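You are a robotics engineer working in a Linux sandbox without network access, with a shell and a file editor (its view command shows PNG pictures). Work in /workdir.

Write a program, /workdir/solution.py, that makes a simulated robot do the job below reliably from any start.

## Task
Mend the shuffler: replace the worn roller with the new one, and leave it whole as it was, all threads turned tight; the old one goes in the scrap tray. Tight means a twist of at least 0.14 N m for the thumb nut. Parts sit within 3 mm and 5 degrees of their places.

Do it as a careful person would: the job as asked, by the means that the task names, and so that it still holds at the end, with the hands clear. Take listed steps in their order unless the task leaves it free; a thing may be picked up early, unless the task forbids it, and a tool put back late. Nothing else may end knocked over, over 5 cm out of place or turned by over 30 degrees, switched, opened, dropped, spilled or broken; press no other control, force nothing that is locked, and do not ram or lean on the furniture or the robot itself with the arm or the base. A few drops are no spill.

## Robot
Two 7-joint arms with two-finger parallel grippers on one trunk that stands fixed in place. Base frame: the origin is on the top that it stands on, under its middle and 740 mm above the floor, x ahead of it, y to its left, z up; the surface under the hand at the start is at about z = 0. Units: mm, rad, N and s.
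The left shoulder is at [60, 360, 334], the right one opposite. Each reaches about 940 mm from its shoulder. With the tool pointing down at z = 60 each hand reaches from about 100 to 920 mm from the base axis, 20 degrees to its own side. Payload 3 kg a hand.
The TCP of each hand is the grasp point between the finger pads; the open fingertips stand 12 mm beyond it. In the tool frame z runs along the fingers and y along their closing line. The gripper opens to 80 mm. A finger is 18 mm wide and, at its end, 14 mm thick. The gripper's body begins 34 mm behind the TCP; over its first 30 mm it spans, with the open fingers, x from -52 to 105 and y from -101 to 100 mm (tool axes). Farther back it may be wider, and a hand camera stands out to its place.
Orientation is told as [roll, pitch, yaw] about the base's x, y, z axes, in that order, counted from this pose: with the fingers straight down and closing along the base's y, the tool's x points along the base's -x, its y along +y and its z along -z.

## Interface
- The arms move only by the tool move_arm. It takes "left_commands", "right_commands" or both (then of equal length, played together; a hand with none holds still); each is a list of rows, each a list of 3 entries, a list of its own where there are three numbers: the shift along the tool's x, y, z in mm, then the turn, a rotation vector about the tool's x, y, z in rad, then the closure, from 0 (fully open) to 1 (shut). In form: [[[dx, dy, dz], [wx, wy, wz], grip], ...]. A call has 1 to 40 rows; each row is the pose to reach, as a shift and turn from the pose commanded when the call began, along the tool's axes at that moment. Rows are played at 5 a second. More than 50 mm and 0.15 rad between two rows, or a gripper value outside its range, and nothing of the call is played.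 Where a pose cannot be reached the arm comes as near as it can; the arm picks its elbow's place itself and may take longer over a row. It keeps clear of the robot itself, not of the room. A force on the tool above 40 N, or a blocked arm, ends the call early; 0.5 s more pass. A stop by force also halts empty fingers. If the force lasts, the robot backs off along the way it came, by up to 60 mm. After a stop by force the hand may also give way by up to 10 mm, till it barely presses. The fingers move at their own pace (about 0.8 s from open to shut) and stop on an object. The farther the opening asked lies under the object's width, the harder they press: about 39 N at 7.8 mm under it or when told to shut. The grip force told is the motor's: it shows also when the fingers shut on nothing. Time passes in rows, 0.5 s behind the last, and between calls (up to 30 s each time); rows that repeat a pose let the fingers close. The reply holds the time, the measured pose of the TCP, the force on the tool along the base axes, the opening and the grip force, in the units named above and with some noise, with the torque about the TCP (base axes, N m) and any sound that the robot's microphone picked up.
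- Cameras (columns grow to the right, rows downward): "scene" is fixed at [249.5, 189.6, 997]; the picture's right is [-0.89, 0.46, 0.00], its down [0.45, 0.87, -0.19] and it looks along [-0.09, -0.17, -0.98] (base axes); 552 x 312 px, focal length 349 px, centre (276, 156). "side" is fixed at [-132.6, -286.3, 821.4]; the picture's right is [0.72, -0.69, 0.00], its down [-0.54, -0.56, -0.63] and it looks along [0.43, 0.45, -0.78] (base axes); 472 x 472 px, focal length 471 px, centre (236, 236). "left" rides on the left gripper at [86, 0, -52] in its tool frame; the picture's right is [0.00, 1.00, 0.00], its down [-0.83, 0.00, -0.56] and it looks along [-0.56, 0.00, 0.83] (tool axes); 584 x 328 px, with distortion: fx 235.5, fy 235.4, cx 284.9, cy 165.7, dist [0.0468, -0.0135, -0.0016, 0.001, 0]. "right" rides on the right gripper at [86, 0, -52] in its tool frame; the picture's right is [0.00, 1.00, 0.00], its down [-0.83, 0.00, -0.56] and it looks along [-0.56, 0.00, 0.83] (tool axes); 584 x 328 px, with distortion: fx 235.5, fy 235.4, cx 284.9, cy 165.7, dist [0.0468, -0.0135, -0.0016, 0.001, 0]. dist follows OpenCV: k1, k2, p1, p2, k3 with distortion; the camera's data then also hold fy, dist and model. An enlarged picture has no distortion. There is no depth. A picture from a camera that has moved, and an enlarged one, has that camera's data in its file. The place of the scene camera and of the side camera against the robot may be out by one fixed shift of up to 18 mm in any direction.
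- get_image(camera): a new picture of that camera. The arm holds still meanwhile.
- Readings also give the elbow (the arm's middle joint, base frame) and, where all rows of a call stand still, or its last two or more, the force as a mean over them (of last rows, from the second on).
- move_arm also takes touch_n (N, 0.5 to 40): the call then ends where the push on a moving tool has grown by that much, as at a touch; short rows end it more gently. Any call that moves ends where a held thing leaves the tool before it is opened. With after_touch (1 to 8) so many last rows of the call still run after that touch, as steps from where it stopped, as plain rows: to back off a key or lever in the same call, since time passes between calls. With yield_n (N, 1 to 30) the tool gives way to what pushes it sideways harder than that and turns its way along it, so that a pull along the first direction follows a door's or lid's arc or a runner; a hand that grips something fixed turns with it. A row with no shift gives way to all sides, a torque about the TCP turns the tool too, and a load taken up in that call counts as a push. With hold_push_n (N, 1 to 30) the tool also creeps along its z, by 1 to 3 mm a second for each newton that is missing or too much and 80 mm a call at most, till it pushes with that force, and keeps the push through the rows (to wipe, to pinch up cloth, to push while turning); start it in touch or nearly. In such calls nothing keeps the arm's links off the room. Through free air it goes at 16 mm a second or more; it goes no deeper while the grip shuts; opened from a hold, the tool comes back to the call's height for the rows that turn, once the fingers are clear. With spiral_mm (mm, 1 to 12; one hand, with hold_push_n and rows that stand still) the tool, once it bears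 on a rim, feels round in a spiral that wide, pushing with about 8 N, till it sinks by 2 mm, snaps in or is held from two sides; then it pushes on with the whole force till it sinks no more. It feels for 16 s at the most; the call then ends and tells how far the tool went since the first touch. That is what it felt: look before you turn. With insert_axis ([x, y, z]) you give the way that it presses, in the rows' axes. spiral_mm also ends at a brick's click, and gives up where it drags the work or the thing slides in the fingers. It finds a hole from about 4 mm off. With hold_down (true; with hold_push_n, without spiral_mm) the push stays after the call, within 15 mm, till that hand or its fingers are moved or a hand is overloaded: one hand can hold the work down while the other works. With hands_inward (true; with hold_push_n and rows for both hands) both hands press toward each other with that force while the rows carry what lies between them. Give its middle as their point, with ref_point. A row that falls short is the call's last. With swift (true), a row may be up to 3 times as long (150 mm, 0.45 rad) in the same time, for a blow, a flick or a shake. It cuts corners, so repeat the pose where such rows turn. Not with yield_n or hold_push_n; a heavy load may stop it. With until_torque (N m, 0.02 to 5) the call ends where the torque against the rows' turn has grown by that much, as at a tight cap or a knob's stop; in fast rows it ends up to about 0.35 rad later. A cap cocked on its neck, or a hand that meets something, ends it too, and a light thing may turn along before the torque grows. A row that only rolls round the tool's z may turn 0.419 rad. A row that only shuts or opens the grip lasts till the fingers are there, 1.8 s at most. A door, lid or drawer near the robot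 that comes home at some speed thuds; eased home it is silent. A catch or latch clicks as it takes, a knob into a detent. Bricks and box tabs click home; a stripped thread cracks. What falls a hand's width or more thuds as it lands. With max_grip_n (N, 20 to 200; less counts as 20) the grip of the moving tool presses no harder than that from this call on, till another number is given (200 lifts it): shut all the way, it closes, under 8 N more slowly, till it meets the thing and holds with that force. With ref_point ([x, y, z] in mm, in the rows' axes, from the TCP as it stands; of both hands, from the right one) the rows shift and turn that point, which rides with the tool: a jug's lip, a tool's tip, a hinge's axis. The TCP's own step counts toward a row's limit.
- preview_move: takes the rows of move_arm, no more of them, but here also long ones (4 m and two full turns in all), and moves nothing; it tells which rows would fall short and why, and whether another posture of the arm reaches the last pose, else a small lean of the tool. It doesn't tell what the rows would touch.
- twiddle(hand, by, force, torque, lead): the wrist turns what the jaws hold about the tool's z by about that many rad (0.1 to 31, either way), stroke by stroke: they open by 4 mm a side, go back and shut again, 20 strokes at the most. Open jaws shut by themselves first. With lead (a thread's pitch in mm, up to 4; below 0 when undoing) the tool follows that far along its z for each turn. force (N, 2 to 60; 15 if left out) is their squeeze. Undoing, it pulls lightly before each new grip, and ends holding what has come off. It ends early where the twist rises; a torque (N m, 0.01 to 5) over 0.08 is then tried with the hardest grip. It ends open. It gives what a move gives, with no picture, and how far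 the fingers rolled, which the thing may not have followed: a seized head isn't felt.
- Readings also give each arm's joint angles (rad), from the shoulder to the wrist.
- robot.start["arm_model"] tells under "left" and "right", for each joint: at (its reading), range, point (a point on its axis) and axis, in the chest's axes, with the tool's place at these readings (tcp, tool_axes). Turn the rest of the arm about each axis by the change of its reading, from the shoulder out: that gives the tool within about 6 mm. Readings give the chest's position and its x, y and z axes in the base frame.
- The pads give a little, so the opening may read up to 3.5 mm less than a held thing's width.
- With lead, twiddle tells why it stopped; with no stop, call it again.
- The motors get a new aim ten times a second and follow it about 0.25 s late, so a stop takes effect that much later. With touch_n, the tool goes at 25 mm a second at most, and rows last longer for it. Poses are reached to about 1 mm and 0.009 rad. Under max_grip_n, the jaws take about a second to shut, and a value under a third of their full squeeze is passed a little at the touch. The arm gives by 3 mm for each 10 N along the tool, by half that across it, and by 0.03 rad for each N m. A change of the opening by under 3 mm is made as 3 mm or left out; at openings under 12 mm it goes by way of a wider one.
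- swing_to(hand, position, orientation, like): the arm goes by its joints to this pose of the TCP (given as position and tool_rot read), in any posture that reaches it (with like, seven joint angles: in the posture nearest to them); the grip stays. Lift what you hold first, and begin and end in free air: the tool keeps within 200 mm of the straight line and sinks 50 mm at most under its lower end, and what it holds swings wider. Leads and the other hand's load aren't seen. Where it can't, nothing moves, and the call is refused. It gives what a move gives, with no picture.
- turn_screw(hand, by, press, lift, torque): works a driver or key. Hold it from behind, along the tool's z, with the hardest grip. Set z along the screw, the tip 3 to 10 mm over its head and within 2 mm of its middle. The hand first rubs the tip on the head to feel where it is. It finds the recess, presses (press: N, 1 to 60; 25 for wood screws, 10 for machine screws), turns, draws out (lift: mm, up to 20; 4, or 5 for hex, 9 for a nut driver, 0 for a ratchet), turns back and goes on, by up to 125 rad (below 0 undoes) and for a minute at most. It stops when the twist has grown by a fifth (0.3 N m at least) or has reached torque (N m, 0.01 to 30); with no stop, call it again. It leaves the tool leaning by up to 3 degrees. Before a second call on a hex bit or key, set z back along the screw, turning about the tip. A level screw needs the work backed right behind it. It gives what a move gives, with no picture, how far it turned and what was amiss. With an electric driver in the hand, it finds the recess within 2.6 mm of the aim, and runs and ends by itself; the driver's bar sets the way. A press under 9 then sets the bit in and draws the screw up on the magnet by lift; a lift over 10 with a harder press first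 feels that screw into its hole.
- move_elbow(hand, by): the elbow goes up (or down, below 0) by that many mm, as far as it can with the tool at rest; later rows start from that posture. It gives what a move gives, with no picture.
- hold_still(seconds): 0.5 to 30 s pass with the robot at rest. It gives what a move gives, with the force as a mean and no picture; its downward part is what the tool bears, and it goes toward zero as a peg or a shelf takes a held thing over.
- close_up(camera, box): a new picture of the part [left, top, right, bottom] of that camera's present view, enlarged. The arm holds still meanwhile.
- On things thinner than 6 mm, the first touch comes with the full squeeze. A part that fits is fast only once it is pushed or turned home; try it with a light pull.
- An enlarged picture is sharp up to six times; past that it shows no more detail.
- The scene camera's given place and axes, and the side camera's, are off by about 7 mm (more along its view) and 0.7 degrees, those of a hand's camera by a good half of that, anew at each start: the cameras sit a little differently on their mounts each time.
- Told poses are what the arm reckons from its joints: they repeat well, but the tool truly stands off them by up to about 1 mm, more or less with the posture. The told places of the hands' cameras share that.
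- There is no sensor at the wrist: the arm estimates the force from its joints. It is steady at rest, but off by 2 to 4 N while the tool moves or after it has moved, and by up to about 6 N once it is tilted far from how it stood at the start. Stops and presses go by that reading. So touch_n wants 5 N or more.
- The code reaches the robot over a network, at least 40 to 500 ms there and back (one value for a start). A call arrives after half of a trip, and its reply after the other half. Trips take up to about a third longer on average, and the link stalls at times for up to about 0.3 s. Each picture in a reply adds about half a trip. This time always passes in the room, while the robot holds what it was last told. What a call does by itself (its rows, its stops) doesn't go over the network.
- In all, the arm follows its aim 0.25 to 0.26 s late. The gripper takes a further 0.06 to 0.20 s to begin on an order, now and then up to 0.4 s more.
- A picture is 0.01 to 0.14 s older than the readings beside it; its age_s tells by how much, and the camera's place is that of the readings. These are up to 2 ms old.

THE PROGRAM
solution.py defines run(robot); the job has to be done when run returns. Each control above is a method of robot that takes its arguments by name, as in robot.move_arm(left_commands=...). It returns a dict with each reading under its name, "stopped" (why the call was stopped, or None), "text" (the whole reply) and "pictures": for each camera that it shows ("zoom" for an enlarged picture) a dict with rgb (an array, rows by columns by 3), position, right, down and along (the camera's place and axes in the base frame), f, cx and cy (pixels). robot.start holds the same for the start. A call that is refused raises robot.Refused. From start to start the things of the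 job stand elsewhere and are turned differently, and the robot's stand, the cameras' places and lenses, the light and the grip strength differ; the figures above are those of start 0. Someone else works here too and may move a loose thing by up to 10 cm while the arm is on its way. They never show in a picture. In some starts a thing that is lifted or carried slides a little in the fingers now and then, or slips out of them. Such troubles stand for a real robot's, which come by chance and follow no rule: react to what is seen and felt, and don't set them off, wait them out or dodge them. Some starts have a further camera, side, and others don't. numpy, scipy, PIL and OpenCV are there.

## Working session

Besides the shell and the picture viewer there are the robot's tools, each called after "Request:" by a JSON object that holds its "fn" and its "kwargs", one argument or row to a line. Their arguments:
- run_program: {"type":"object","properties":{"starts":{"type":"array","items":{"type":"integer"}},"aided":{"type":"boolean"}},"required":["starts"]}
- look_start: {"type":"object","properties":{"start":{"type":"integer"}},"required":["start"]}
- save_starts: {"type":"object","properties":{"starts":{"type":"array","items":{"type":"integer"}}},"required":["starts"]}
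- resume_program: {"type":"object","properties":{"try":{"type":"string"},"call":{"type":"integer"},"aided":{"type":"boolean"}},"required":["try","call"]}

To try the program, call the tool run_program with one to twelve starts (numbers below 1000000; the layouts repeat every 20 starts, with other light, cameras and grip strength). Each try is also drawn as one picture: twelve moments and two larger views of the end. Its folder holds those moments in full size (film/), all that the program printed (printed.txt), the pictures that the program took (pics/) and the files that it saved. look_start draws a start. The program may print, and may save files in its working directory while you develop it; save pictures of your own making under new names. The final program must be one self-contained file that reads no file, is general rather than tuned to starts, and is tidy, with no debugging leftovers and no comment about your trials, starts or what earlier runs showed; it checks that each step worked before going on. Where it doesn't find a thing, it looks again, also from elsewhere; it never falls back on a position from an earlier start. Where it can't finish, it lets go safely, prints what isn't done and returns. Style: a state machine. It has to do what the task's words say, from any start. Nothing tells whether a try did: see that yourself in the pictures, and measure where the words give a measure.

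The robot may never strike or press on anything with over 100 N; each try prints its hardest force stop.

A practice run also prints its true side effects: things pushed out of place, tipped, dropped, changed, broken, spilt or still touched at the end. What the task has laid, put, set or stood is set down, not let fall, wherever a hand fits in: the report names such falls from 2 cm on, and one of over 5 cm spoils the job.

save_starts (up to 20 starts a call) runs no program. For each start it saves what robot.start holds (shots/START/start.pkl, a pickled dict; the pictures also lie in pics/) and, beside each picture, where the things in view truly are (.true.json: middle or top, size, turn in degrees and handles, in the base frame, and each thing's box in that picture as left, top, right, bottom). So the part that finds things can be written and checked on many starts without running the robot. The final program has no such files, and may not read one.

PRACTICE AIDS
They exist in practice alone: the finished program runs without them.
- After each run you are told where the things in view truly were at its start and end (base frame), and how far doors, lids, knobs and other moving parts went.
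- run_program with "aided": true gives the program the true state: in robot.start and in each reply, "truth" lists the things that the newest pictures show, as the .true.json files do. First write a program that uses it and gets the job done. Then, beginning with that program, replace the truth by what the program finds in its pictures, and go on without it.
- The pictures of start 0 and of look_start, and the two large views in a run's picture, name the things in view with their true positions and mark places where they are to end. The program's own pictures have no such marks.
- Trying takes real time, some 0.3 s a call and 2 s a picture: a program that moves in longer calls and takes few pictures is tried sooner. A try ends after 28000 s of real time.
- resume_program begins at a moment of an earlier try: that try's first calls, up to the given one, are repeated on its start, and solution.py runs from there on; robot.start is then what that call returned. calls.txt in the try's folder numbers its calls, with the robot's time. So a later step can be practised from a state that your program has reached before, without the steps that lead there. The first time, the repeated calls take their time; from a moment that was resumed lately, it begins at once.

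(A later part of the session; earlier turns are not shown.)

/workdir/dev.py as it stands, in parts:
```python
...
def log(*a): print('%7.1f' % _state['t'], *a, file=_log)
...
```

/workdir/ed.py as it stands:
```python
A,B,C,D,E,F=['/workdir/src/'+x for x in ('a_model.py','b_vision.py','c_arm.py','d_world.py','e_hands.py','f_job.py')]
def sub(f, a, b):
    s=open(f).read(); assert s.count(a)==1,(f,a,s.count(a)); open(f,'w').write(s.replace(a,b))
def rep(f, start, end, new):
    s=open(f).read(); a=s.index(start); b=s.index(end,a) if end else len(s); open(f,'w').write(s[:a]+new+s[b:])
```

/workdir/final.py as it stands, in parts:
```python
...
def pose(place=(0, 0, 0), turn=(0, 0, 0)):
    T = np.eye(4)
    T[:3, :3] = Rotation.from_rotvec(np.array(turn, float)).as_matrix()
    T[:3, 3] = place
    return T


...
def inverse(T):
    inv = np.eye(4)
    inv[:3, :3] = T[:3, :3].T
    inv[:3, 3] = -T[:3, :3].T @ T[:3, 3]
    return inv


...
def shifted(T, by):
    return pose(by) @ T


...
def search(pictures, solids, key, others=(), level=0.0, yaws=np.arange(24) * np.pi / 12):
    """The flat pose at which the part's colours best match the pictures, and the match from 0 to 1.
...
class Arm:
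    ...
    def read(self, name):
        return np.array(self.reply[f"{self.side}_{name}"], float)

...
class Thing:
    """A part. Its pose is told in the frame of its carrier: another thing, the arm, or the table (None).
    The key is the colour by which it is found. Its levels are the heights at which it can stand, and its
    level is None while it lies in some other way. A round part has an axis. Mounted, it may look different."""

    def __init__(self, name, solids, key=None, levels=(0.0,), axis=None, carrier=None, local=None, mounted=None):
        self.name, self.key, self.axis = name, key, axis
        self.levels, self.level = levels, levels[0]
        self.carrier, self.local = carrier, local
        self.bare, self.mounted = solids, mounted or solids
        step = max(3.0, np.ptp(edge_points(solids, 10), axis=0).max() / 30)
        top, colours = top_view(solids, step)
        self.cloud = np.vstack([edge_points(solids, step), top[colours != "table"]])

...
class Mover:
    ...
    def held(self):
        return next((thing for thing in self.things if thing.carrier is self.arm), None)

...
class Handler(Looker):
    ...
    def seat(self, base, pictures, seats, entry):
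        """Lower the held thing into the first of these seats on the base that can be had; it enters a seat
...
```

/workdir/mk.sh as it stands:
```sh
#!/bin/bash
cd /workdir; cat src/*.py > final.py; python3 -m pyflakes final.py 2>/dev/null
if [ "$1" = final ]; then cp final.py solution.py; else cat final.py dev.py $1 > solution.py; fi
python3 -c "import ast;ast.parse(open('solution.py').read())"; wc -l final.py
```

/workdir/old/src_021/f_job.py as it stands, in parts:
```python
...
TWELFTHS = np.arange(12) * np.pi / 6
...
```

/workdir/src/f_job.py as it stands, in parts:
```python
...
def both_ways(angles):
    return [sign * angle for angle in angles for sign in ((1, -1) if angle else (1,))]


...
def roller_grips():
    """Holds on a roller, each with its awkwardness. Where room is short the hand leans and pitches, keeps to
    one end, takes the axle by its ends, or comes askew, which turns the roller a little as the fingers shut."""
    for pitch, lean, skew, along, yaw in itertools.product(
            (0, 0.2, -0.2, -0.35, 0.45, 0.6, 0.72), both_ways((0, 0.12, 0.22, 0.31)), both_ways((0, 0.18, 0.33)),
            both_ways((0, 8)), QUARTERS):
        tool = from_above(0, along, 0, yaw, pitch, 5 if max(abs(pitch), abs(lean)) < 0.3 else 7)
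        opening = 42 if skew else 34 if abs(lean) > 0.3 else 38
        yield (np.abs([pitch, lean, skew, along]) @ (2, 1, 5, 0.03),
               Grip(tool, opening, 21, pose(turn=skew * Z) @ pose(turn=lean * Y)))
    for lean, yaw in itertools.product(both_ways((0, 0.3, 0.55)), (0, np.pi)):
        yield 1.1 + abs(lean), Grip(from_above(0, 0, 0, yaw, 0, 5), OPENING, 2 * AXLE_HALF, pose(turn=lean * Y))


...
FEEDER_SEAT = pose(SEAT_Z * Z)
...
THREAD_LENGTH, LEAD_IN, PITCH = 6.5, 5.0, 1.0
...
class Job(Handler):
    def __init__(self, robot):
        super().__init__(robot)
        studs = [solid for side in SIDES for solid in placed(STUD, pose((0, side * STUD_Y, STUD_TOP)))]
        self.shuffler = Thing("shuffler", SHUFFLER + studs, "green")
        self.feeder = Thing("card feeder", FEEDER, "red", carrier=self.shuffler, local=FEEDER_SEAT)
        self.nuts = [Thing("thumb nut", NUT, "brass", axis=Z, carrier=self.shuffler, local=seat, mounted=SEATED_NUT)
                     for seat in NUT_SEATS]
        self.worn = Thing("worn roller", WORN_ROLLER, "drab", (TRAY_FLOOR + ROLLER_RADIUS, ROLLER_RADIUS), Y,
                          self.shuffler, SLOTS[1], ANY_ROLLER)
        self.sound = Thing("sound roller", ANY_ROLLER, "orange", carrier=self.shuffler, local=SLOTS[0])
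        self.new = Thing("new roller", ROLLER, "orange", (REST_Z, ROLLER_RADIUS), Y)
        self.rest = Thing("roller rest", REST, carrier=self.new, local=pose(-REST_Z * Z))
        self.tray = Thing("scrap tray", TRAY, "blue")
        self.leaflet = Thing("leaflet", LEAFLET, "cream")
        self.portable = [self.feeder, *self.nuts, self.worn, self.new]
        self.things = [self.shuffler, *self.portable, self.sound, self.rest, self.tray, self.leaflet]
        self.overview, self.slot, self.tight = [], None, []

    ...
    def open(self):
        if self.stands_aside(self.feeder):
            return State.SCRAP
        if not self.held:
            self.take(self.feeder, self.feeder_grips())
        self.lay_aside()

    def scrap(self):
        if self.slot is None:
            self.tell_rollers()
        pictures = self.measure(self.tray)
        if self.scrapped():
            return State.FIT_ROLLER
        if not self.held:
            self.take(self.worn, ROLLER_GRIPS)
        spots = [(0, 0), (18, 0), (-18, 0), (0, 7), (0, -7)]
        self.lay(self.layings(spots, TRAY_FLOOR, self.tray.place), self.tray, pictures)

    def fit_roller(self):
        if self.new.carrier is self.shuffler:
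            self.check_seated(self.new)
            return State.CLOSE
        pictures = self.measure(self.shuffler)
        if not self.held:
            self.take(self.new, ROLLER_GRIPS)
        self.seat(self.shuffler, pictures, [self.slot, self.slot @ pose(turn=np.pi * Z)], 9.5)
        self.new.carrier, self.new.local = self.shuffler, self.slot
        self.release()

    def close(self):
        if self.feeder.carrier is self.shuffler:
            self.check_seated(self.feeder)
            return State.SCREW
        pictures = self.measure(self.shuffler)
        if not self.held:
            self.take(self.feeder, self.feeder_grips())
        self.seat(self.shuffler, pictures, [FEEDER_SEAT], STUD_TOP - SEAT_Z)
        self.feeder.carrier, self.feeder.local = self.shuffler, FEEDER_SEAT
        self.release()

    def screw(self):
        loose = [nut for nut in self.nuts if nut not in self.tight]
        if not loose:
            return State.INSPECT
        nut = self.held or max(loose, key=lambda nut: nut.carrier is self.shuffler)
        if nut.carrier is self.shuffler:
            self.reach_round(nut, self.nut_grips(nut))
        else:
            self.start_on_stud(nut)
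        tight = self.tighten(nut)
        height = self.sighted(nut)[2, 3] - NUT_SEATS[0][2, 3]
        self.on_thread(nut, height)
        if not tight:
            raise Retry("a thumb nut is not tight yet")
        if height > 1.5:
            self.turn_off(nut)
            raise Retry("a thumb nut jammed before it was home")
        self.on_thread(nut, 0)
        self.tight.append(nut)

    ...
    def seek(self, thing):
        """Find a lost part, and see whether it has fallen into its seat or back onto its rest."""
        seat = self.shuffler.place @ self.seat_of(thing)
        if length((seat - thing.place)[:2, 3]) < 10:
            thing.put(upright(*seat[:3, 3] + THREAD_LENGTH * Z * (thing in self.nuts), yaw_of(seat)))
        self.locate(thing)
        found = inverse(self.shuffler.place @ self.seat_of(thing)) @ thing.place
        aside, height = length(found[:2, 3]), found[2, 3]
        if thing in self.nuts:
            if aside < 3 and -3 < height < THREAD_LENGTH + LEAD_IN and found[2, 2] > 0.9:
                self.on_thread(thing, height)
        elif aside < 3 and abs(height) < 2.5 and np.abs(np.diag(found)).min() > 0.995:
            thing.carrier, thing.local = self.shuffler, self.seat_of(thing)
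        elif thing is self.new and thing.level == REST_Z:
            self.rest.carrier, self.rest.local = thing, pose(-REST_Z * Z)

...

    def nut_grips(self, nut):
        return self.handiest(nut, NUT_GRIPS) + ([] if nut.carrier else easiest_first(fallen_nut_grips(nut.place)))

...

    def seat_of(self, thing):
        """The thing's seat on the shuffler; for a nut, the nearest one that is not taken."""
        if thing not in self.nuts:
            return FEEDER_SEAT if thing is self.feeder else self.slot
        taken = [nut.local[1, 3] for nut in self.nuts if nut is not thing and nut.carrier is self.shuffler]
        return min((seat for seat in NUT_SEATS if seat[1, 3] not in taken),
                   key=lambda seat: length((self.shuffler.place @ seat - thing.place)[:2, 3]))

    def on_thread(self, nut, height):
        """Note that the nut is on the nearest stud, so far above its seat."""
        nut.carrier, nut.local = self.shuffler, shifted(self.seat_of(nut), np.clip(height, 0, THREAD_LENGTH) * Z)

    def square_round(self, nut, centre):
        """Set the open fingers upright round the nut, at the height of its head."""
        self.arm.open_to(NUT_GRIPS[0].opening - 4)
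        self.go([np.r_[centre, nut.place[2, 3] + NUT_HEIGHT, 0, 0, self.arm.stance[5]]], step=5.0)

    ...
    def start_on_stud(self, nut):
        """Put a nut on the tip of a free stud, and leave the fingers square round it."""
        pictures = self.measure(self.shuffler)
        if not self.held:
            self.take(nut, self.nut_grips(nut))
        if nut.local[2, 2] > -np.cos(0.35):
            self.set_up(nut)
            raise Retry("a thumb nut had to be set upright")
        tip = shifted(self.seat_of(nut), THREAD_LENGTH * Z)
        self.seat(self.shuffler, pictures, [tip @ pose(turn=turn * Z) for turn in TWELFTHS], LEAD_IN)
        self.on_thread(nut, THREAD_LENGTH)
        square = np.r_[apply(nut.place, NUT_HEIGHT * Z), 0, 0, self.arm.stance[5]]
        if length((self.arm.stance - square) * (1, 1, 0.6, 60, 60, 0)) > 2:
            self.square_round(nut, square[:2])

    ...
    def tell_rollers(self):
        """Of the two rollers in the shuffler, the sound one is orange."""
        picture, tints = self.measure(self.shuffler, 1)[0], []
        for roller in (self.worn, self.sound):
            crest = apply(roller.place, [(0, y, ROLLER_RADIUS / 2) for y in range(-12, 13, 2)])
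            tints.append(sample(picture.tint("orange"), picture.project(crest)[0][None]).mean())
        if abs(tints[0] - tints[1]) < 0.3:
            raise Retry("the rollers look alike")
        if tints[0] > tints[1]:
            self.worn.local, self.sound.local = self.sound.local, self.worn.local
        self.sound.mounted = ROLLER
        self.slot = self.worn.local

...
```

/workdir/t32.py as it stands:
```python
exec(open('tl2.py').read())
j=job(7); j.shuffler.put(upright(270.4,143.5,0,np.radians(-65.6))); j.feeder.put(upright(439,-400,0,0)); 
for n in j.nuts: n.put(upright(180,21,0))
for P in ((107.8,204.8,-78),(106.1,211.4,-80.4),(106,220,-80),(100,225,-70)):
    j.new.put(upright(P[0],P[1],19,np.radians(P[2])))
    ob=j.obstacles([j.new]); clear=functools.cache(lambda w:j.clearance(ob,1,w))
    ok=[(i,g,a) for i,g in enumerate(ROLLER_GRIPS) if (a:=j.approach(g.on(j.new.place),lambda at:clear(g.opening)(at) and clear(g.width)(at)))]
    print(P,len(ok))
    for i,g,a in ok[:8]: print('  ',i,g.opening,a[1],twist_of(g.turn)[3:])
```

```bash
cd /workdir && cat > e5.py <<'EOF'
from ed import *
sub(D,'''level is None while it lies in some other way. A round part has an axis. Mounted, it may look different."""''','''level is None while it lies in some other way. A round part has an axis. Its seat is its pose on the
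    shuffler, and mounted there it may look different."""''')
sub(D,'        self.carrier, self.local = carrier, local\n        self.bare','        self.carrier, self.local, self.seat = carrier, local, local\n        self.bare')
rep(F,'    def seat_of(self, thing):','    def square_round','''    def in_seat(self, thing, height=0.0):
        """Note that the thing is in its seat; a nut may be so far up its thread."""
        thing.carrier, thing.local = self.shuffler, shifted(thing.seat, np.clip(height, 0, THREAD_LENGTH) * Z)

''')
s=open(F).read()
s=s.replace('self.on_thread(nut, 0)','self.in_seat(nut)').replace('self.on_thread(','self.in_seat(')
s=s.replace('self.seat_of(thing)','thing.seat').replace('self.seat_of(nut)','nut.seat').replace('NUT_SEATS[0][2, 3]','nut.seat[2, 3]')
s=s.replace('thing.carrier, thing.local = self.shuffler, thing.seat\n','self.in_seat(thing)\n')
s=s.replace('self.new.carrier, self.new.local = self.shuffler, self.slot','self.in_seat(self.new)').replace('self.feeder.carrier, self.feeder.local = self.shuffler, FEEDER_SEAT','self.in_seat(self.feeder)')
s=s.replace('self.overview, self.slot, self.tight = [], None, []','self.overview, self.tight = [], []').replace('if self.slot is None:','if self.new.seat is None:')
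s=s.replace('self.slot = self.worn.local','self.new.seat = self.worn.seat = self.worn.local')
s=s.replace('''        self.seat(self.shuffler, pictures, [self.slot, self.slot @ pose(turn=np.pi * Z)], 9.5)''','''        seats = [self.new.seat, self.new.seat @ pose(turn=np.pi * Z)]
        self.seat(self.shuffler, pictures, self.least_turned(seats), 9.5)''')
s=s.replace('[tip @ pose(turn=turn * Z) for turn in TWELFTHS]','self.least_turned([tip @ pose(turn=turn * Z) for turn in TWELFTHS])')
s=s.replace('both_ways((0, 0.3, 0.55)), (0, np.pi))','both_ways((0, 0.1, 0.2, 0.3, 0.55)), (0, np.pi))')
s=s.replace('''    def nut_grips(self, nut):''','''    def least_turned(self, seats):
        """The seats in the order of how little the held thing has to be turned for them."""
        return sorted(seats, key=lambda seat: -np.trace((inverse(self.held.place) @ self.shuffler.place @ seat)[:3, :3]))

    def nut_grips(self, nut):''')
open(F,'w').write(s)
EOF
python3 e5.py && ./mk.sh && sed -n '/def seek/,/def stands_aside/p' src/f_job.py; grep -n "slot\b\|seat_of\|on_thread" src/f_job.py dev.py; python3 t32.py
```

```text
1805 final.py
    def seek(self, thing):
        """Find a lost part, and see whether it has fallen into its seat or back onto its rest."""
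        seat = self.shuffler.place @ thing.seat
        if length((seat - thing.place)[:2, 3]) < 10:
            thing.put(upright(*seat[:3, 3] + THREAD_LENGTH * Z * (thing in self.nuts), yaw_of(seat)))
        self.locate(thing)
        found = inverse(self.shuffler.place @ thing.seat) @ thing.place
        aside, height = length(found[:2, 3]), found[2, 3]
        if thing in self.nuts:
            if aside < 3 and -3 < height < THREAD_LENGTH + LEAD_IN and found[2, 2] > 0.9:
                self.in_seat(thing, height)
        elif aside < 3 and abs(height) < 2.5 and np.abs(np.diag(found)).min() > 0.995:
            self.in_seat(thing)
        elif thing is self.new and thing.level == REST_Z:
            self.rest.carrier, self.rest.local = thing, pose(-REST_Z * Z)

    def stands_aside(self, thing):
(107.8, 204.8, -78) 7
   171 80.0 [107.8  204.8   24.    -0.    -0.     1.78] [0. 0. 0.]
   207 80.0 [107.9  204.31  23.98   0.    -0.1    1.78] [0.  0.1 0. ]
   263 80.0 [108.01 203.83  23.9    0.    -0.2    1.78] [0.  0.2 0. ]
   1084 42 [116.87 201.59  25.53   0.32   0.19  -0.06] [ 0.05  0.31 -0.33]
   1303 42 [ 99.03 197.95  25.15  -0.24   0.44   3.58] [-0.04  0.22  0.33]
   1306 42 [102.72 204.03  25.15   0.24   0.44  -0.02] [ 0.04  0.22 -0.33]
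   1387 42 [ 98.19 197.58  24.64  -0.26   0.58   3.53] [-0.04  0.22  0.33]
(106.1, 211.4, -80.4) 4
   171 80.0 [106.1  211.4   24.    -0.    -0.     1.74] [0. 0. 0.]
   207 80.0 [106.18 210.91  23.98   0.    -0.1    1.74] [0.  0.1 0. ]
   263 80.0 [106.27 210.42  23.9    0.    -0.2    1.74] [0.  0.2 0. ]
   1186 42 [108.88 209.55  25.15   0.24   0.44  -0.06] [ 0.04  0.22 -0.33]
(106, 220, -80) 3
   207 80.0 [106.09 219.51  23.98   0.    -0.1    1.75] [0.  0.1 0. ]
   263 80.0 [106.17 219.02  23.9    0.    -0.2    1.75] [0.  0.2 0. ]
   295 80.0 [106.26 218.54  23.78   0.    -0.3    1.75] [0.  0.3 0. ]
(100, 225, -70) 3
   207 80.0 [100.17 224.53  23.98   0.    -0.1    1.92] [0.  0.1 0. ]
   263 80.0 [100.34 224.07  23.9    0.    -0.2    1.92] [0.  0.2 0. ]
   295 80.0 [100.51 223.61  23.78   0.    -0.3    1.92] [0.  0.3 0. ]
```

Request:
{"fn": "run_program", "kwargs": {
  "starts": [300007,100002,100003,100005,100008,100010,100011,100013],
  "aided": true
}}

```text
start 300007: the program ran to its end; ended at 1863 s after 832 calls; force stops 0; side effects: none; picture: runs/024_start300007/film.png
truly, at the start (base frame, mm): card shuffler middle [293.0, 104.0, 46.0], turned -68.0 degrees; card feeder middle [275.0, 147.0, 90.0], turned -68.0 degrees; feed roller middle [266.0, 171.0, 69.0], turned -68.0 degrees; new roller middle [107.0, 204.0, 19.0], turned -78.0 degrees; thumb nut middle [221.0, 126.0, 91.0], turned -68.0 degrees; thumb nut middle [329.0, 169.0, 91.0], turned -68.0 degrees; worn roller middle [285.0, 124.0, 69.0], turned -68.0 degrees; scrap tray top [255.0, -150.0, 4.0], turned -90.0 degrees; leaflet middle [516.0, 84.0, 133.0], turned -89.0 degrees
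truly, at the end (base frame, mm): card shuffler middle [290.0, 101.0, 46.0], turned -66.0 degrees; card feeder middle [271.0, 142.0, 90.0], turned -66.0 degrees; feed roller middle [261.0, 166.0, 69.0], turned -66.0 degrees; new roller middle [281.0, 121.0, 69.0], turned -66.0 degrees; thumb nut middle [218.0, 120.0, 91.0], turned 38.0 degrees; thumb nut middle [324.0, 167.0, 91.0], turned -86.0 degrees; worn roller middle [254.0, -131.0, 15.0], turned 93.0 degrees; scrap tray top [256.0, -149.0, 4.0], turned -90.0 degrees; leaflet middle [516.0, 84.0, 133.0], turned -89.0 degrees; scrap tray middle [256.0, -149.0, 13.0], turned -90.0 degrees
While taking off the thumb nuts: the thumb nut slipped out of the fingers.
While taking off the thumb nuts: the thumb nut slipped out of the fingers.
While taking off the card feeder: the card feeder slipped out of the fingers.
While fitting the new roller: the new roller slipped out of the fingers.
While fitting the new roller: the new roller has to be taken another way.
While putting the card feeder back: the card feeder slipped out of the fingers.
While screwing the thumb nuts tight: the thumb nut slipped out of the fingers.
While screwing the thumb nuts tight: the thumb nut slipped out of the fingers.
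The shuffler is mended.

start 100002: the program ran to its end; ended at 1319 s after 662 calls; force stops 4, the hardest at 40 N; side effects: none; picture: runs/024_start100002/film.png
truly, at the start (base frame, mm): card shuffler middle [389.0, 54.0, 46.0], turned -114.0 degrees; card feeder middle [408.0, 96.0, 90.0], turned -114.0 degrees; feed roller middle [418.0, 119.0, 69.0], turned -114.0 degrees; new roller middle [391.0, 243.0, 19.0], turned -103.0 degrees; thumb nut middle [355.0, 121.0, 91.0], turned -114.0 degrees; thumb nut middle [461.0, 73.0, 91.0], turned -114.0 degrees; worn roller middle [398.0, 73.0, 69.0], turned -114.0 degrees; scrap tray top [305.0, -200.0, 4.0], turned -90.0 degrees; leaflet middle [660.0, -31.0, 133.0], turned -90.0 degrees; roller rest middle [391.0, 244.0, 11.0], turned -103.0 degrees; scrap tray middle [305.0, -200.0, 13.0], turned -90.0 degrees
truly, at the end (base frame, mm): card shuffler middle [387.0, 53.0, 46.0], turned -114.0 degrees; card feeder middle [440.0, -341.0, 15.0], turned -110.0 degrees; feed roller middle [416.0, 119.0, 69.0], turned -114.0 degrees; new roller middle [391.0, 243.0, 19.0], turned -103.0 degrees; thumb nut middle [261.0, 101.0, 12.0], turned 179.0 degrees; thumb nut middle [499.0, -99.0, 12.0], turned -83.0 degrees; worn roller middle [370.0, -11.0, 27.0], turned -47.0 degrees; scrap tray top [305.0, -200.0, 4.0], turned -90.0 degrees; scrap tray middle [305.0, -200.0, 13.0], turned -90.0 degrees; leaflet middle [660.0, -31.0, 133.0], turned -90.0 degrees
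While putting the worn roller in the scrap tray: the worn roller slipped out of the fingers.
While putting the worn roller in the scrap tray: the fingers met something at the worn roller.
While putting the worn roller in the scrap tray: the fingers met something at the worn roller.
While putting the worn roller in the scrap tray: the fingers met something at the worn roller.
While putting the worn roller in the scrap tray: the fingers met something at the worn roller.
While putting the worn roller in the scrap tray: the fingers met something at the worn roller.
While putting the worn roller in the scrap tray: the fingers met something at the worn roller.
While putting the worn roller in the scrap tray: the fingers met something at the worn roller.
While putting the worn roller in the scrap tray: the fingers met something at the worn roller.
While putting the worn roller in the scrap tray: the fingers met something at the worn roller.
While putting the worn roller in the scrap tray: the fingers met something at the worn roller.
While putting the worn roller in the scrap tray: the fingers met something at the worn roller.
While putting the worn roller in the scrap tray: the fingers met something at the worn roller.
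While putting the worn roller in the scrap tray: the fingers met something at the worn roller.
While putting the worn roller in the scrap tray: the fingers met something at the worn roller.
While putting the worn roller in the scrap tray: the fingers met something at the worn roller.
Not done: putting the worn roller in the scrap tray; fitting the new roller; putting the card feeder back; screwing the thumb nuts tight; checking the work.

start 100003: the program ran to its end; ended at 6543 s after 3703 calls; force stops 0; side effects: none; picture: runs/024_start100003/film.png
truly, at the start (base frame, mm): card shuffler middle [228.0, 97.0, 46.0], turned -141.0 degrees; card feeder middle [264.0, 126.0, 90.0], turned -141.0 degrees; feed roller middle [283.0, 142.0, 69.0], turned -141.0 degrees; new roller middle [216.0, 288.0, 19.0], turned -70.0 degrees; thumb nut middle [228.0, 172.0, 91.0], turned -141.0 degrees; thumb nut middle [301.0, 82.0, 91.0], turned -141.0 degrees; worn roller middle [244.0, 111.0, 69.0], turned -141.0 degrees; scrap tray top [255.0, -200.0, 4.0], turned -90.0 degrees; leaflet middle [598.0, 137.0, 133.0], turned -92.0 degrees; roller rest middle [216.0, 289.0, 11.0], turned -70.0 degrees
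truly, at the end (base frame, mm): card shuffler middle [227.0, 97.0, 46.0], turned -141.0 degrees; card feeder middle [262.0, 126.0, 90.0], turned -141.0 degrees; feed roller middle [282.0, 142.0, 69.0], turned -141.0 degrees; new roller middle [216.0, 288.0, 19.0], turned -70.0 degrees; thumb nut middle [266.0, 128.0, 90.0], turned 38.0 degrees; thumb nut middle [300.0, 82.0, 91.0], turned -141.0 degrees; worn roller middle [243.0, 111.0, 69.0], turned -141.0 degrees; scrap tray top [255.0, -200.0, 4.0], turned -90.0 degrees; scrap tray middle [255.0, -200.0, 13.0], turned -90.0 degrees
While taking off the thumb nuts: the thumb nut slipped out of the fingers.
While seeing how things stand: the thumb nut is not to be seen.
While seeing how things stand: the thumb nut is not to be seen.
While seeing how things stand: the thumb nut is not to be seen.
While seeing how things stand: the thumb nut is not to be seen.
While seeing how things stand: the thumb nut is not to be seen.
While seeing how things stand: the thumb nut is not to be seen.
While seeing how things stand: the thumb nut is not to be seen.
While seeing how things stand: the thumb nut is not to be seen.
While seeing how things stand: the thumb nut is not to be seen.
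While seeing how things stand: the thumb nut is not to be seen.
While seeing how things stand: the thumb nut is not to be seen.
While seeing how things stand: the thumb nut is not to be seen.
While seeing how things stand: the thumb nut is not to be seen.
While seeing how things stand: the arm stopped on its way: the arm fell short.
While seeing how things stand: the thumb nut is not to be seen.
While seeing how things stand: the thumb nut is not to be seen.
Not done: taking off the thumb nuts; taking off the card feeder; putting the worn roller in the scrap tray; fitting the new roller; putting the card feeder back; screwing the thumb nuts tight; checking the work.

start 100005: the program ran to its end; ended at 1036 s after 502 calls; force stops 0; side effects: none; picture: runs/024_start100005/film.png
truly, at the start (base frame, mm): card shuffler middle [268.0, 117.0, 46.0], turned -116.0 degrees; card feeder middle [288.0, 159.0, 90.0], turned -116.0 degrees; feed roller middle [300.0, 182.0, 69.0], turned -116.0 degrees; new roller middle [361.0, 333.0, 19.0], turned -57.0 degrees; thumb nut middle [237.0, 185.0, 91.0], turned -116.0 degrees; thumb nut middle [341.0, 134.0, 91.0], turned -116.0 degrees; worn roller middle [278.0, 137.0, 69.0], turned -116.0 degrees; scrap tray top [305.0, -150.0, 4.0], turned -90.0 degrees; leaflet middle [544.0, -20.0, 133.0], turned -84.0 degrees; roller rest middle [361.0, 334.0, 11.0], turned -57.0 degrees; scrap tray middle [305.0, -150.0, 13.0], turned -90.0 degrees
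truly, at the end (base frame, mm): card shuffler middle [267.0, 116.0, 46.0], turned -116.0 degrees; card feeder middle [361.0, -22.0, 37.0], turned -83.0 degrees; feed roller middle [298.0, 181.0, 69.0], turned -116.0 degrees; new roller middle [361.0, 333.0, 19.0], turned -57.0 degrees; thumb nut middle [399.0, -98.0, 12.0], turned 81.0 degrees; thumb nut middle [379.0, -36.0, 14.0], turned 89.0 degrees; worn roller middle [276.0, 136.0, 69.0], turned -116.0 degrees; scrap tray top [305.0, -150.0, 4.0], turned -90.0 degrees; leaflet middle [544.0, -20.0, 133.0], turned -84.0 degrees; scrap tray middle [305.0, -150.0, 13.0], turned -90.0 degrees
While taking off the thumb nuts: the thumb nut slipped out of the fingers.
While taking off the thumb nuts: the thumb nut slipped out of the fingers.
While taking off the card feeder: the card feeder slipped out of the fingers.
While taking off the card feeder: there is no clear way there.
While taking off the card feeder: there is no clear way there.
While taking off the card feeder: there is no clear way there.
While taking off the card feeder: there is no clear way there.
While taking off the card feeder: there is no clear way there.
While taking off the card feeder: there is no clear way there.
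While taking off the card feeder: there is no clear way there.
While taking off the card feeder: there is no clear way there.
While taking off the card feeder: there is no clear way there.
While taking off the card feeder: there is no clear way there.
While taking off the card feeder: there is no clear way there.
While taking off the card feeder: there is no clear way there.
While taking off the card feeder: there is no clear way there.
While taking off the card feeder: there is no clear way there.
While taking off the card feeder: there is no clear way there.
Not done: taking off the card feeder; putting the worn roller in the scrap tray; fitting the new roller; putting the card feeder back; screwing the thumb nuts tight; checking the work.

start 100008: the program ran to its end; ended at 661 s after 332 calls; force stops 0; side effects: none; picture: runs/024_start100008/film.png
truly, at the start (base frame, mm): card shuffler middle [172.0, 52.0, 46.0], turned -80.0 degrees; card feeder middle [164.0, 97.0, 90.0], turned -80.0 degrees; feed roller middle [160.0, 122.0, 69.0], turned -80.0 degrees; new roller middle [354.0, 311.0, 19.0], turned -125.0 degrees; thumb nut middle [107.0, 88.0, 91.0], turned -80.0 degrees; thumb nut middle [221.0, 108.0, 91.0], turned -80.0 degrees; worn roller middle [169.0, 73.0, 69.0], turned -80.0 degrees; scrap tray top [392.0, 46.0, 4.0], turned -45.0 degrees; leaflet middle [616.0, 146.0, 133.0], turned -95.0 degrees; roller rest middle [354.0, 312.0, 11.0], turned -125.0 degrees; scrap tray middle [392.0, 46.0, 13.0], turned -45.0 degrees
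truly, at the end (base frame, mm): card shuffler middle [170.0, 47.0, 46.0], turned -77.0 degrees; card feeder middle [159.0, 92.0, 90.0], turned -77.0 degrees; feed roller middle [154.0, 117.0, 69.0], turned -77.0 degrees; new roller middle [354.0, 311.0, 19.0], turned -125.0 degrees; thumb nut middle [260.0, 95.0, 10.0], turned 100.0 degrees; thumb nut middle [216.0, 106.0, 91.0], turned -77.0 degrees; worn roller middle [165.0, 69.0, 69.0], turned -77.0 degrees; scrap tray top [392.0, 46.0, 4.0], turned -45.0 degrees; scrap tray middle [392.0, 46.0, 13.0], turned -45.0 degrees
While taking off the thumb nuts: the thumb nut slipped out of the fingers.
While taking off the thumb nuts: the thumb nut slipped out of the fingers.
While taking off the thumb nuts: there is no clear way there.
While taking off the thumb nuts: there is no clear way there.
While taking off the thumb nuts: there is no clear way there.
While taking off the thumb nuts: there is no clear way there.
While taking off the thumb nuts: there is no clear way there.
While taking off the thumb nuts: there is no clear way there.
While taking off the thumb nuts: there is no clear way there.
While taking off the thumb nuts: there is no clear way there.
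While taking off the thumb nuts: there is no clear way there.
While taking off the thumb nuts: there is no clear way there.
While taking off the thumb nuts: there is no clear way there.
While taking off the thumb nuts: there is no clear way there.
While taking off the thumb nuts: there is no clear way there.
While taking off the thumb nuts: there is no clear way there.
Not done: taking off the thumb nuts; taking off the card feeder; putting the worn roller in the scrap tray; fitting the new roller; putting the card feeder back; screwing the thumb nuts tight; checking the work.

start 100010: the program ran to its end; ended at 1147 s after 540 calls; force stops 0; side effects: none; picture: runs/024_start100010/film.png
truly, at the start (base frame, mm): card shuffler middle [243.0, 47.0, 46.0], turned -72.0 degrees; card feeder middle [228.0, 91.0, 90.0], turned -72.0 degrees; feed roller middle [220.0, 115.0, 69.0], turned -72.0 degrees; new roller middle [358.0, 271.0, 19.0], turned -56.0 degrees; thumb nut middle [173.0, 74.0, 91.0], turned -72.0 degrees; thumb nut middle [283.0, 110.0, 91.0], turned -72.0 degrees; worn roller middle [236.0, 68.0, 69.0], turned -72.0 degrees; scrap tray top [255.0, -200.0, 4.0], turned -90.0 degrees; leaflet middle [542.0, -23.0, 133.0], turned -75.0 degrees; roller rest middle [358.0, 271.0, 11.0], turned -56.0 degrees; scrap tray middle [255.0, -200.0, 13.0], turned -90.0 degrees
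truly, at the end (base frame, mm): card shuffler middle [238.0, 42.0, 46.0], turned -68.0 degrees; card feeder middle [264.0, -2.0, 82.0], turned -69.0 degrees; feed roller middle [212.0, 108.0, 69.0], turned -68.0 degrees; new roller middle [358.0, 271.0, 19.0], turned -56.0 degrees; thumb nut middle [378.0, -120.0, 12.0], turned 170.0 degrees; thumb nut middle [421.0, -178.0, 12.0], turned 161.0 degrees; worn roller middle [230.0, 62.0, 69.0], turned -68.0 degrees; scrap tray top [255.0, -200.0, 4.0], turned -90.0 degrees; leaflet middle [542.0, -23.0, 133.0], turned -75.0 degrees; scrap tray middle [255.0, -200.0, 13.0], turned -90.0 degrees
While taking off the thumb nuts: the thumb nut slipped out of the fingers.
While taking off the thumb nuts: a thumb nut does not stand upright yet.
While taking off the card feeder: the card feeder slipped out of the fingers.
While taking off the card feeder: there is no clear way there.
While taking off the card feeder: there is no clear way there.
While taking off the card feeder: there is no clear way there.
While taking off the card feeder: there is no clear way there.
While taking off the card feeder: there is no clear way there.
While taking off the card feeder: there is no clear way there.
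While taking off the card feeder: there is no clear way there.
While taking off the card feeder: there is no clear way there.
While taking off the card feeder: there is no clear way there.
While taking off the card feeder: there is no clear way there.
While taking off the card feeder: there is no clear way there.
While taking off the card feeder: there is no clear way there.
While taking off the card feeder: there is no clear way there.
While taking off the card feeder: there is no clear way there.
While taking off the card feeder: there is no clear way there.
Not done: taking off the card feeder; putting the worn roller in the scrap tray; fitting the new roller; putting the card feeder back; screwing the thumb nuts tight; checking the work.

start 100011: the program ran to its end; ended at 1076 s after 529 calls; force stops 0; side effects: none; picture: runs/024_start100011/film.png
truly, at the start (base frame, mm): card shuffler middle [277.0, 42.0, 46.0], turned -26.0 degrees; card feeder middle [236.0, 62.0, 90.0], turned -26.0 degrees; feed roller middle [213.0, 73.0, 69.0], turned -26.0 degrees; new roller middle [273.0, 275.0, 19.0], turned -62.0 degrees; thumb nut middle [210.0, 11.0, 91.0], turned -26.0 degrees; thumb nut middle [260.0, 115.0, 91.0], turned -26.0 degrees; worn roller middle [258.0, 52.0, 69.0], turned -26.0 degrees; scrap tray top [305.0, -200.0, 4.0], turned -90.0 degrees; leaflet middle [607.0, 22.0, 133.0], turned -92.0 degrees; scrap tray middle [305.0, -200.0, 13.0], turned -90.0 degrees; roller rest middle [273.0, 276.0, 11.0], turned -62.0 degrees
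truly, at the end (base frame, mm): card shuffler middle [278.0, 13.0, 46.0], turned -14.0 degrees; card feeder middle [279.0, -204.0, 19.0], turned -20.0 degrees; feed roller middle [208.0, 30.0, 69.0], turned -14.0 degrees; new roller middle [273.0, 275.0, 19.0], turned -62.0 degrees; thumb nut middle [358.0, 139.0, 12.0], turned 148.0 degrees; thumb nut middle [279.0, 159.0, 12.0], turned -23.0 degrees; worn roller middle [257.0, 18.0, 69.0], turned -14.0 degrees; scrap tray top [305.0, -201.0, 4.0], turned -90.0 degrees; scrap tray middle [305.0, -201.0, 13.0], turned -90.0 degrees; leaflet middle [607.0, 22.0, 133.0], turned -92.0 degrees
While taking off the thumb nuts: the thumb nut slipped out of the fingers.
While taking off the thumb nuts: the thumb nut slipped out of the fingers.
While taking off the card feeder: the card feeder slipped out of the fingers.
While taking off the card feeder: there is no clear way there.
While taking off the card feeder: there is no clear way there.
While taking off the card feeder: there is no clear way there.
While taking off the card feeder: there is no clear way there.
While taking off the card feeder: there is no clear way there.
While taking off the card feeder: there is no clear way there.
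While taking off the card feeder: there is no clear way there.
While taking off the card feeder: there is no clear way there.
While taking off the card feeder: there is no clear way there.
While taking off the card feeder: there is no clear way there.
While taking off the card feeder: there is no clear way there.
While taking off the card feeder: there is no clear way there.
While taking off the card feeder: there is no clear way there.
While taking off the card feeder: there is no clear way there.
While taking off the card feeder: there is no clear way there.
Not done: taking off the card feeder; putting the worn roller in the scrap tray; fitting the new roller; putting the card feeder back; screwing the thumb nuts tight; checking the work.

start 100013: the program ran to its end; ended at 834 s after 342 calls; force stops 0; side effects: none; picture: runs/024_start100013/film.png
truly, at the start (base frame, mm): card shuffler middle [322.0, 86.0, 46.0], turned -139.0 degrees; card feeder middle [357.0, 116.0, 90.0], turned -139.0 degrees; feed roller middle [376.0, 133.0, 69.0], turned -139.0 degrees; new roller middle [241.0, 268.0, 19.0], turned -109.0 degrees; thumb nut middle [319.0, 161.0, 91.0], turned -139.0 degrees; thumb nut middle [396.0, 74.0, 91.0], turned -139.0 degrees; worn roller middle [338.0, 100.0, 69.0], turned -139.0 degrees; scrap tray top [255.0, -200.0, 4.0], turned -90.0 degrees; leaflet middle [587.0, -69.0, 133.0], turned -84.0 degrees; roller rest middle [241.0, 269.0, 11.0], turned -109.0 degrees
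truly, at the end (base frame, mm): card shuffler middle [322.0, 85.0, 46.0], turned -139.0 degrees; card feeder middle [433.0, 43.0, 60.0], turned 151.0 degrees; feed roller middle [375.0, 132.0, 69.0], turned -139.0 degrees; new roller middle [241.0, 268.0, 19.0], turned -109.0 degrees; thumb nut middle [222.0, 180.0, 12.0], turned -39.0 degrees; thumb nut middle [361.0, -82.0, 12.0], turned 134.0 degrees; worn roller middle [338.0, 99.0, 69.0], turned -139.0 degrees; scrap tray top [255.0, -200.0, 4.0], turned -90.0 degrees; leaflet middle [587.0, -69.0, 133.0], turned -84.0 degrees; scrap tray middle [255.0, -200.0, 13.0], turned -90.0 degrees; roller rest middle [241.0, 269.0, 11.0], turned -109.0 degrees
While taking off the thumb nuts: the thumb nut slipped out of the fingers.
While taking off the thumb nuts: the thumb nut slipped out of the fingers.
While taking off the thumb nuts: a thumb nut does not stand upright yet.
While taking off the card feeder: the card feeder slipped out of the fingers.
y", line 1897, in g
    r = f(self, *a, **k)
  File "solution.py", line 1086, in locate
    place, share = self.tumbled(thing, pictures, middle) if near else (None, 0.0)
                   ~~~~~~~~~~~~^^^^^^^^^^^^^^^^^^^^^^^^^
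  File "solution.py", line 1118, in tumbled
    rough = shifted(rough, apply(winner[0], centre) - apply(rough, centre))
                           ~~~~~^^^^^^^^^^^^^^^^^^^
  File "solution.py", line 45, in apply
    return np.asarray(points, float) @ T[:3, :3].T + T[:3, 3]
                                       ~^^^^^^^^
TypeError: 'NoneType' object is not subscriptable
```

```bash
cd /workdir; cat > t33.py <<'EOF'
import glob,re
for f in sorted(glob.glob('runs/0*/log.txt')):
    L=open(f).read().split('\n'); last=None
    for i,l in enumerate(L):
        m=re.search(r'#\d+ (\w+) (\{.*?\}) -> \[(.*?)\].* w ([\d.]+) ([\d.]+)',l)
        if not m: continue
        t=float(l.split()[0]); p=[float(x) for x in m.group(3).split(',')]; w=float(m.group(4)); g=float(m.group(5))
        if w>5 and g>15 and last is None: last=(t,p,w)
        if last and w<3:
            if not any('INJECTED' in x for x in L[max(0,i-4):i+1]): print(f[5:-8],'held w %.0f for %.1fs'%(last[2],t-last[0]),'from',last[1],'at',p,m.group(2)[18:], re.findall(r'row \d+',l)[:1])
            last=None
        elif g<5: last=None
EOF
python3 t33.py; ls runs | grep -vE "start[123]0000" | grep -E "^0(09|1|2)" | sed 's/.*start//' | sort -n | uniq -c | awk '{printf "%s(%s) ",$2,$1}'
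```

```text
013_start12 held w 21 for 5.3s from [359.0, -21.1, 22.7] at [354.0, -15.8, 191.9]  12} ['row 4']
014_start8 held w 21 for 1.9s from [339.8, -61.7, 21.9] at [339.7, -61.5, 44.5]  6, 'touch_n': 12.0} ['row 6']
016_start100000 held w 21 for 13.2s from [361.9, 184.7, 115.4] at [301.8, -54.6, 69.7]  11} ['row 9']
016_start100000 held w 20 for 5.8s from [297.5, -51.7, 16.0] at [296.6, -50.5, 63.5]  4} ['row 4']
019_start23 held w 22 for 1.7s from [358.9, 0.6, 22.9] at [358.3, 0.5, 44.8]  6, 'touch_n': 9.0} ['row 6']
019_start27 held w 22 for 21.6s from [218.6, 121.5, 114.2] at [362.4, -93.9, 69.3]  23} ['row 22']
019_start35 held w 22 for 9.8s from [420.0, -181.2, 23.5] at [391.2, -16.9, 110.4]  28} ['row 17']
020_start200037 held w 20 for 11.2s from [459.3, -448.8, 16.5] at [423.0, -318.6, 150.7]  18} ['row 8']
020_start38 held w 21 for 11.8s from [277.6, 233.7, 114.9] at [318.1, 128.7, 129.4]  35} ['row 8']
021_start200005 held w 20 for 3.0s from [268.6, 104.3, 102.1] at [268.4, 103.7, 146.9]  3} ['row 3']
021_start23 held w 21 for 1.6s from [359.2, -0.6, 23.5] at [359.0, -0.5, 45.3]  6, 'touch_n': 9.0} ['row 6']
021_start38 held w 21 for 4.3s from [277.2, 234.9, 114.3] at [277.5, 234.8, 158.3]  3} ['row 3']
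021_start38 held w 21 for 2.1s from [315.9, 185.1, 73.9] at [316.2, 185.2, 95.7]  6, 'touch_n': 9.0} ['row 6']
024_start100008 held w 21 for 12.4s from [102.8, 80.0, 114.2] at [300.1, 158.9, 76.6]  19} ['row 18']
024_start100008 held w 20 for 6.5s from [297.8, 150.0, 18.6] at [304.5, 153.0, 94.3]  31} ['row 9']
024_start100013 held w 21 for 7.5s from [367.7, -56.6, 14.9] at [367.3, -62.0, 60.6]  29} ['row 13']
0(3) 1(4) 2(1) 3(4) 4(7) 5(1) 6(1) 7(6) 8(2) 9(3) 10(2) 12(3) 14(2) 15(3) 16(5) 18(4) 22(1) 23(3) 24(1) 25(1) 26(2) 27(2) 28(1) 29(1) 30(1) 35(3) 36(3) 38(4) 100010(1) 100011(1) 100013(1) 200010(1) 200014(2) 200018(2) 200022(2) 200032(2) 200037(2) 300012(1) 300016(1) 300018(1) 
```

```bash
cd /workdir && cat > t34.py <<'EOF'
import glob,re,collections
n=collections.Counter()
for f in sorted(glob.glob('runs/0*/log.txt')):
    for l in open(f):
        m=re.search(r'hold\d+ (.*?) d \[(.*?)\]',l)
        if m:
            n[m.group(1)]+=1; d=[float(x) for x in m.group(2).split()]
            if max(map(abs,d[:3]))>2.4 or abs(d[4])>8: print(f[5:-8],l.split()[0],m.group(1),d[0],d[2],d[4])
        elif re.search(r'hold\d+ .* kept',l): print(f[5:-8],l.strip()[:90])
print(n)
EOF
python3 t34.py
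```

```text
017_start1 281.1 thumb nut 0.2 3.7 0.2
017_start1 518.4 thumb nut 3.0 -0.2 -5.8
017_start1 526.5 thumb nut -2.4 -0.4 8.4
017_start1 636.9  hold145 worn roller kept centre [173.5 121.9 108.9] tilt 0 0.41 0.37 0.38 0.41 0.42
017_start4 787.0 new roller -4.3 0.4 0.2
018_start15 144.1 new roller 0.3 2.7 0.8
019_start22 698.7 new roller 3.5 -3.7 -1.1
019_start22 700.4 new roller -3.7 0.2 1.3
019_start24 735.4 new roller -3.4 0.4 0.3
019_start24 990.2  hold268 thumb nut kept centre [ 418.6 -138.9   57.3] tilt 5 0.36 0.36 0.38 0.28 0.0
019_start35 537.7 thumb nut -0.5 2.8 0.7
020_start200037 651.1 thumb nut -0.2 2.8 0.1
020_start200037 813.5 thumb nut 4.3 -1.5 -8.9
020_start200037 1121.3 thumb nut -4.9 0.7 17.0
020_start200037 1684.6 thumb nut 0.0 -0.5 8.6
020_start200037 1829.9  hold549 thumb nut kept centre [ 528.9 -288.9   54.4] tilt 90 0.37 0.26 0.34 0.40 0
020_start200037 1841.4  hold595 thumb nut kept centre [ 382.3 -161.5   58. ] tilt 13 0.26 0.24 0.27 0.25 0
020_start38 856.1 thumb nut 0.7 5.7 1.0
021_start200022 596.3  hold188 thumb nut kept centre [322.7  41.6  71.5] tilt 99 0.15 0.17 0.25 0.27 0.16 
021_start200022 604.0  hold234 thumb nut kept centre [228.9  40.7  56.4] tilt 81 0.35 0.36 0.34 0.32 0.36 
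021_start200022 1330.1 thumb nut 0.1 4.6 1.5
021_start35 281.3 thumb nut -1.3 2.6 0.7
023_start300004 1625.8 thumb nut -2.7 1.1 6.0
023_start300007 419.5 thumb nut -0.4 2.5 3.1
023_start300016 271.5 thumb nut -1.3 2.7 0.4
024_start100005 351.3 thumb nut -2.7 1.9 -0.7
024_start100010 579.6  hold096 thumb nut kept centre [348.3 161.8  32.5] tilt 92 0.35 0.45 0.34 0.41 0.41 
024_start100011 292.4 thumb nut 1.9 5.2 -2.0
024_start100011 367.5 thumb nut 2.9 -1.1 3.0
024_start100011 750.0 thumb nut 0.9 8.9 4.8
024_start100013 253.8 thumb nut 0.1 3.5 2.7
024_start100013 267.3 thumb nut 0.4 3.5 -0.1
024_start100013 574.5 thumb nut 0.3 -1.1 10.8
024_start100013 662.4 thumb nut 2.7 -1.1 -3.7
024_start300007 1264.3 card feeder 1.2 2.7 -0.0
Counter({'thumb nut': 326, 'new roller': 124, 'card feeder': 114, 'worn roller': 88})
```

```bash
cd /workdir && cat > t35.py <<'EOF'
import glob,re,collections
for f in sorted(glob.glob('runs/0*/log.txt')):
    if re.search(r'start[12]0000',f) or re.search(r'start2000',f): continue
    out=[]
    for l in open(f):
        m=re.search(r'hold\d+ (.*?) d \[(.*?)\]',l)
        if m: d=[float(x) for x in m.group(2).split()]; out.append(m.group(1).split()[0][0]+'%.1f'%d[2])
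        if 'left the tool' in l and '#' in l: out.append('OUT')
    if out: print(f[5:-8].replace('start',''),' '.join(out))
EOF
python3 t35.py | cut -c1-200
```

```text
013_12 OUT
014_5 OUT
014_8 OUT
016_1 OUT
017_1 t-0.5 t3.7 t-0.2 t-0.4 c0.5 c0.0 w-0.1 n-0.2 n0.5 c0.2 c-0.1 t-0.9 t0.2 t-0.7 t0.3
017_16 t-0.2 t-0.0 t0.7 t0.1 c-0.0 c0.2 w0.3 w-0.4 n0.1 n0.1 n-0.1
017_4 t-0.3 t-0.1 t0.5 t-0.0 c-0.0 c0.3 w-0.2 w-0.2 n0.4 n0.3 n0.1
017_7 t-0.3 t0.1 t0.8 t-0.3 c1.0 c-0.2 w-0.1 w-0.1
018_15 n2.7 n-0.4 n0.0 n0.1
018_16 n-0.4 n0.2 n0.0 n-0.4
018_18 n0.6 n-0.2 n-0.0 n-0.1
018_3 n0.4 n-0.0 n0.0 n0.3 n0.1 n0.1 n-0.3
018_4 n-0.2 n0.3 n-0.0 n0.2
018_7 n0.0 n-0.1 n0.1 n0.1
019_22 t-0.9 t0.4 t-0.7 t-0.6 c0.4 c0.1 w-0.2 w-0.5 n-3.7 n0.2 n0.0 n-0.4 n0.2 c-0.4 c0.1 t-0.9 t0.2 t-0.9 t0.3
019_23 t-0.1 t-0.2 t0.3 t1.1 c-0.1 c-0.0 w-0.5 w0.3 w0.0 w0.1 n-0.6 n0.4 c2.0 c0.2 OUT
019_24 t-0.4 t1.2 t-0.6 t-0.4 c0.5 c0.1 w-0.2 w0.3 n0.4 n0.5 c0.1 c0.2 t1.1 t-0.6 t0.4 t-1.3 t0.1
019_25 t0.6 t-0.3 t0.7 t-0.7 c0.4 c0.2 w0.2 w-0.1 n0.7 n-0.2 c0.2 c-0.1 t-1.4 t0.2 t-0.8 t-0.1
019_26 t-1.2 t0.3 t-0.3 t-0.2 c0.5 c-0.0 w-0.7 w0.0 w0.1 w-0.2 w0.2 w-0.4 w0.4 w-0.1 w0.2 w-0.3 w0.0 w-0.1 w-0.1 w0.1 w0.1 w-0.4 w0.3 w0.1 w-0.2 w-0.2 w0.1 w-0.1 w0.6 w-0.3 w-0.1
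019_27 t0.6 OUT
019_28 t-1.1 t0.1 t-1.2 t0.5 c0.3 c-0.0 w-0.1 w0.0 n0.3 n-0.3 c0.4 c-0.4 t-0.7 t0.1 t-0.6 t0.1
019_29 t-0.7 t0.3 t0.1 t0.1 c0.3 c0.1 w0.7 w-0.7 n-0.3 n0.2 c0.3 c-0.1 t-0.7 t-0.0 t-0.7 t-0.0
019_30 t0.2 t0.1 t-1.5 t0.1 c0.3 c-0.3 w-0.0 w0.1 w-0.2 w0.2 n0.2 n-0.6 c0.4 c-0.4 t-0.8 t1.1 t-0.6 t0.2
019_35 t-0.4 t-0.2 t0.4 t2.8 c0.4 c-0.4 w-0.5 w0.1 n-0.3 n0.0 c0.1 c-0.5 t-0.5 t-0.2 t-0.6 OUT
019_36 t-0.0 t0.3 t0.1 t-0.5 c0.3 c0.2 w0.1 w-0.6 n-0.2 n0.4 n-0.3 n0.2 n-0.1 n0.2 n-0.2 n-0.1 n0.2 n0.3 n-0.2 n-0.2 n0.4 n-0.2 n0.5 n-0.2 n0.1 n0.1 n-0.2 n0.2 n-0.0 n-0.3 n0.6 n-0.4 n0.1 n0.1
019_38 t0.3 t0.5 t0.5 t-0.3 c0.3 c-0.1 w-0.4 w-0.2 n0.3
020_26 t-0.3 t0.2 t-0.4 t-0.0 c0.0 c0.5 w-0.2 w-0.3 w0.3 n-0.4 n0.4 c0.2 c-0.4 t-0.9 t0.3 t-1.1 t-0.1
020_27 t-0.2 t-0.2 t0.0 t-0.2 c0.7 c-0.3 w2.0 w-2.4 n-0.5 n0.1 n0.1 n-0.1 n-0.1 c0.1 c0.0 t-0.9 t0.2 t-0.9 t-0.3
020_38 t0.4 OUT t-0.4 t5.7 c0.2 c0.4 w0.0 w-0.1 n0.3 n-0.5 c-0.5 c-0.3 t-0.5 t0.0
021_23 t-0.7 t0.1 t0.8 t-0.4 c-0.2 c0.1 w-0.2 w0.0 n-0.2 n0.1 c-0.2 c0.6 OUT t-0.7 t-0.2 t-0.4 t0.4
021_35 t0.1 t2.6 t-0.5 t0.2 c0.3 c0.1 w-0.2 w-0.0 n0.4 n0.0 c0.1 c0.1 t-0.5 t-0.1 t-0.9 t0.2
021_36 t-0.5 t0.3 t0.3 t-0.1 c0.3 c0.3 w-0.2 w-0.1 n0.1 n-0.1 n-0.3 n0.4 n-0.2 c0.5 c-0.7 t-0.5 t0.3 t-0.9 t-0.3
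021_38 OUT t-0.4 t0.3 t1.1 t1.2 c0.4 c0.2 OUT
023_300001 t-1.6 t0.4 t-0.5 t0.4 c0.1 c0.1 w0.1 w-0.0 n-0.0 n0.2 c-0.4 c-0.4 t-0.6 t0.0 t-0.9 t-0.2 t-0.6 t-0.4 t-0.5 t-0.0
023_300004 t-0.3 t-0.1 t1.7 t-0.3 c0.3 c-0.1 w-0.0 w0.4 n0.2 n0.2 n-0.4 n0.1 n-0.0 c-0.2 c0.2 t-0.8 t-0.0 t0.0 t0.1 t1.1 t-1.4 t1.9 t-0.7 t-0.2 t-0.4 t-0.5 t0.2
023_300007 t2.5 t0.2 t-0.2 t0.2 c0.2 c0.8 w0.1 w-0.5
023_300009 t-0.7 t0.4 t-0.3 t0.2 c0.4 c-0.0 w0.2 w-0.1 n-0.4 n0.1 c-0.6 c0.5 t-0.1 t-0.1 t-1.0 t-0.3
023_300012 t0.0 t1.0 t1.1 t0.0 c-0.1 c0.3 w0.1 w-0.3 n-0.3 n0.2 c-0.3 c-0.1 t-0.6 t0.2 t-0.6 t0.1
023_300016 t-0.2 t2.7 t-0.5 t-0.6 c0.5 c0.1 w0.1 w-0.2 n0.4 n-0.1 c-0.5 c0.3 t-1.1 t0.2 t-0.7 t-0.2
023_300018 t-0.8 t0.2 t0.6 t-0.2 c0.0 c0.0 w-0.9 w0.2 n0.1 n-0.2 n0.3 n0.4 n-0.1 c-0.2 c0.4 t-0.5 t-0.3 t-1.1 t0.3
023_38 t-0.7 t0.5 t-0.3 t-0.5 c0.7 c0.1 w-1.1 w1.2 n0.9 n0.3 c0.2 c0.2 t-0.5 t0.1 t-0.5 t-0.0
024_100010 t-0.9 t0.0 t0.4 t2.0 t-0.5 t0.2 c-0.3
024_100011 t5.2 t0.4 t-1.1 t-0.7 t8.9 t-0.1 c0.4
024_100013 t3.5 t3.5 t-0.6 t-1.1 OUT t-1.1 t1.3 t1.2 t0.3 c-0.1
024_300007 t0.8 t0.1 t-0.7 t0.2 c1.0 c0.1 w-0.1 w2.4 n0.1 n0.0 n-0.6 n-0.2 n0.1 c0.1 c2.7 t-1.0 t1.9 t-0.2 t0.4
```

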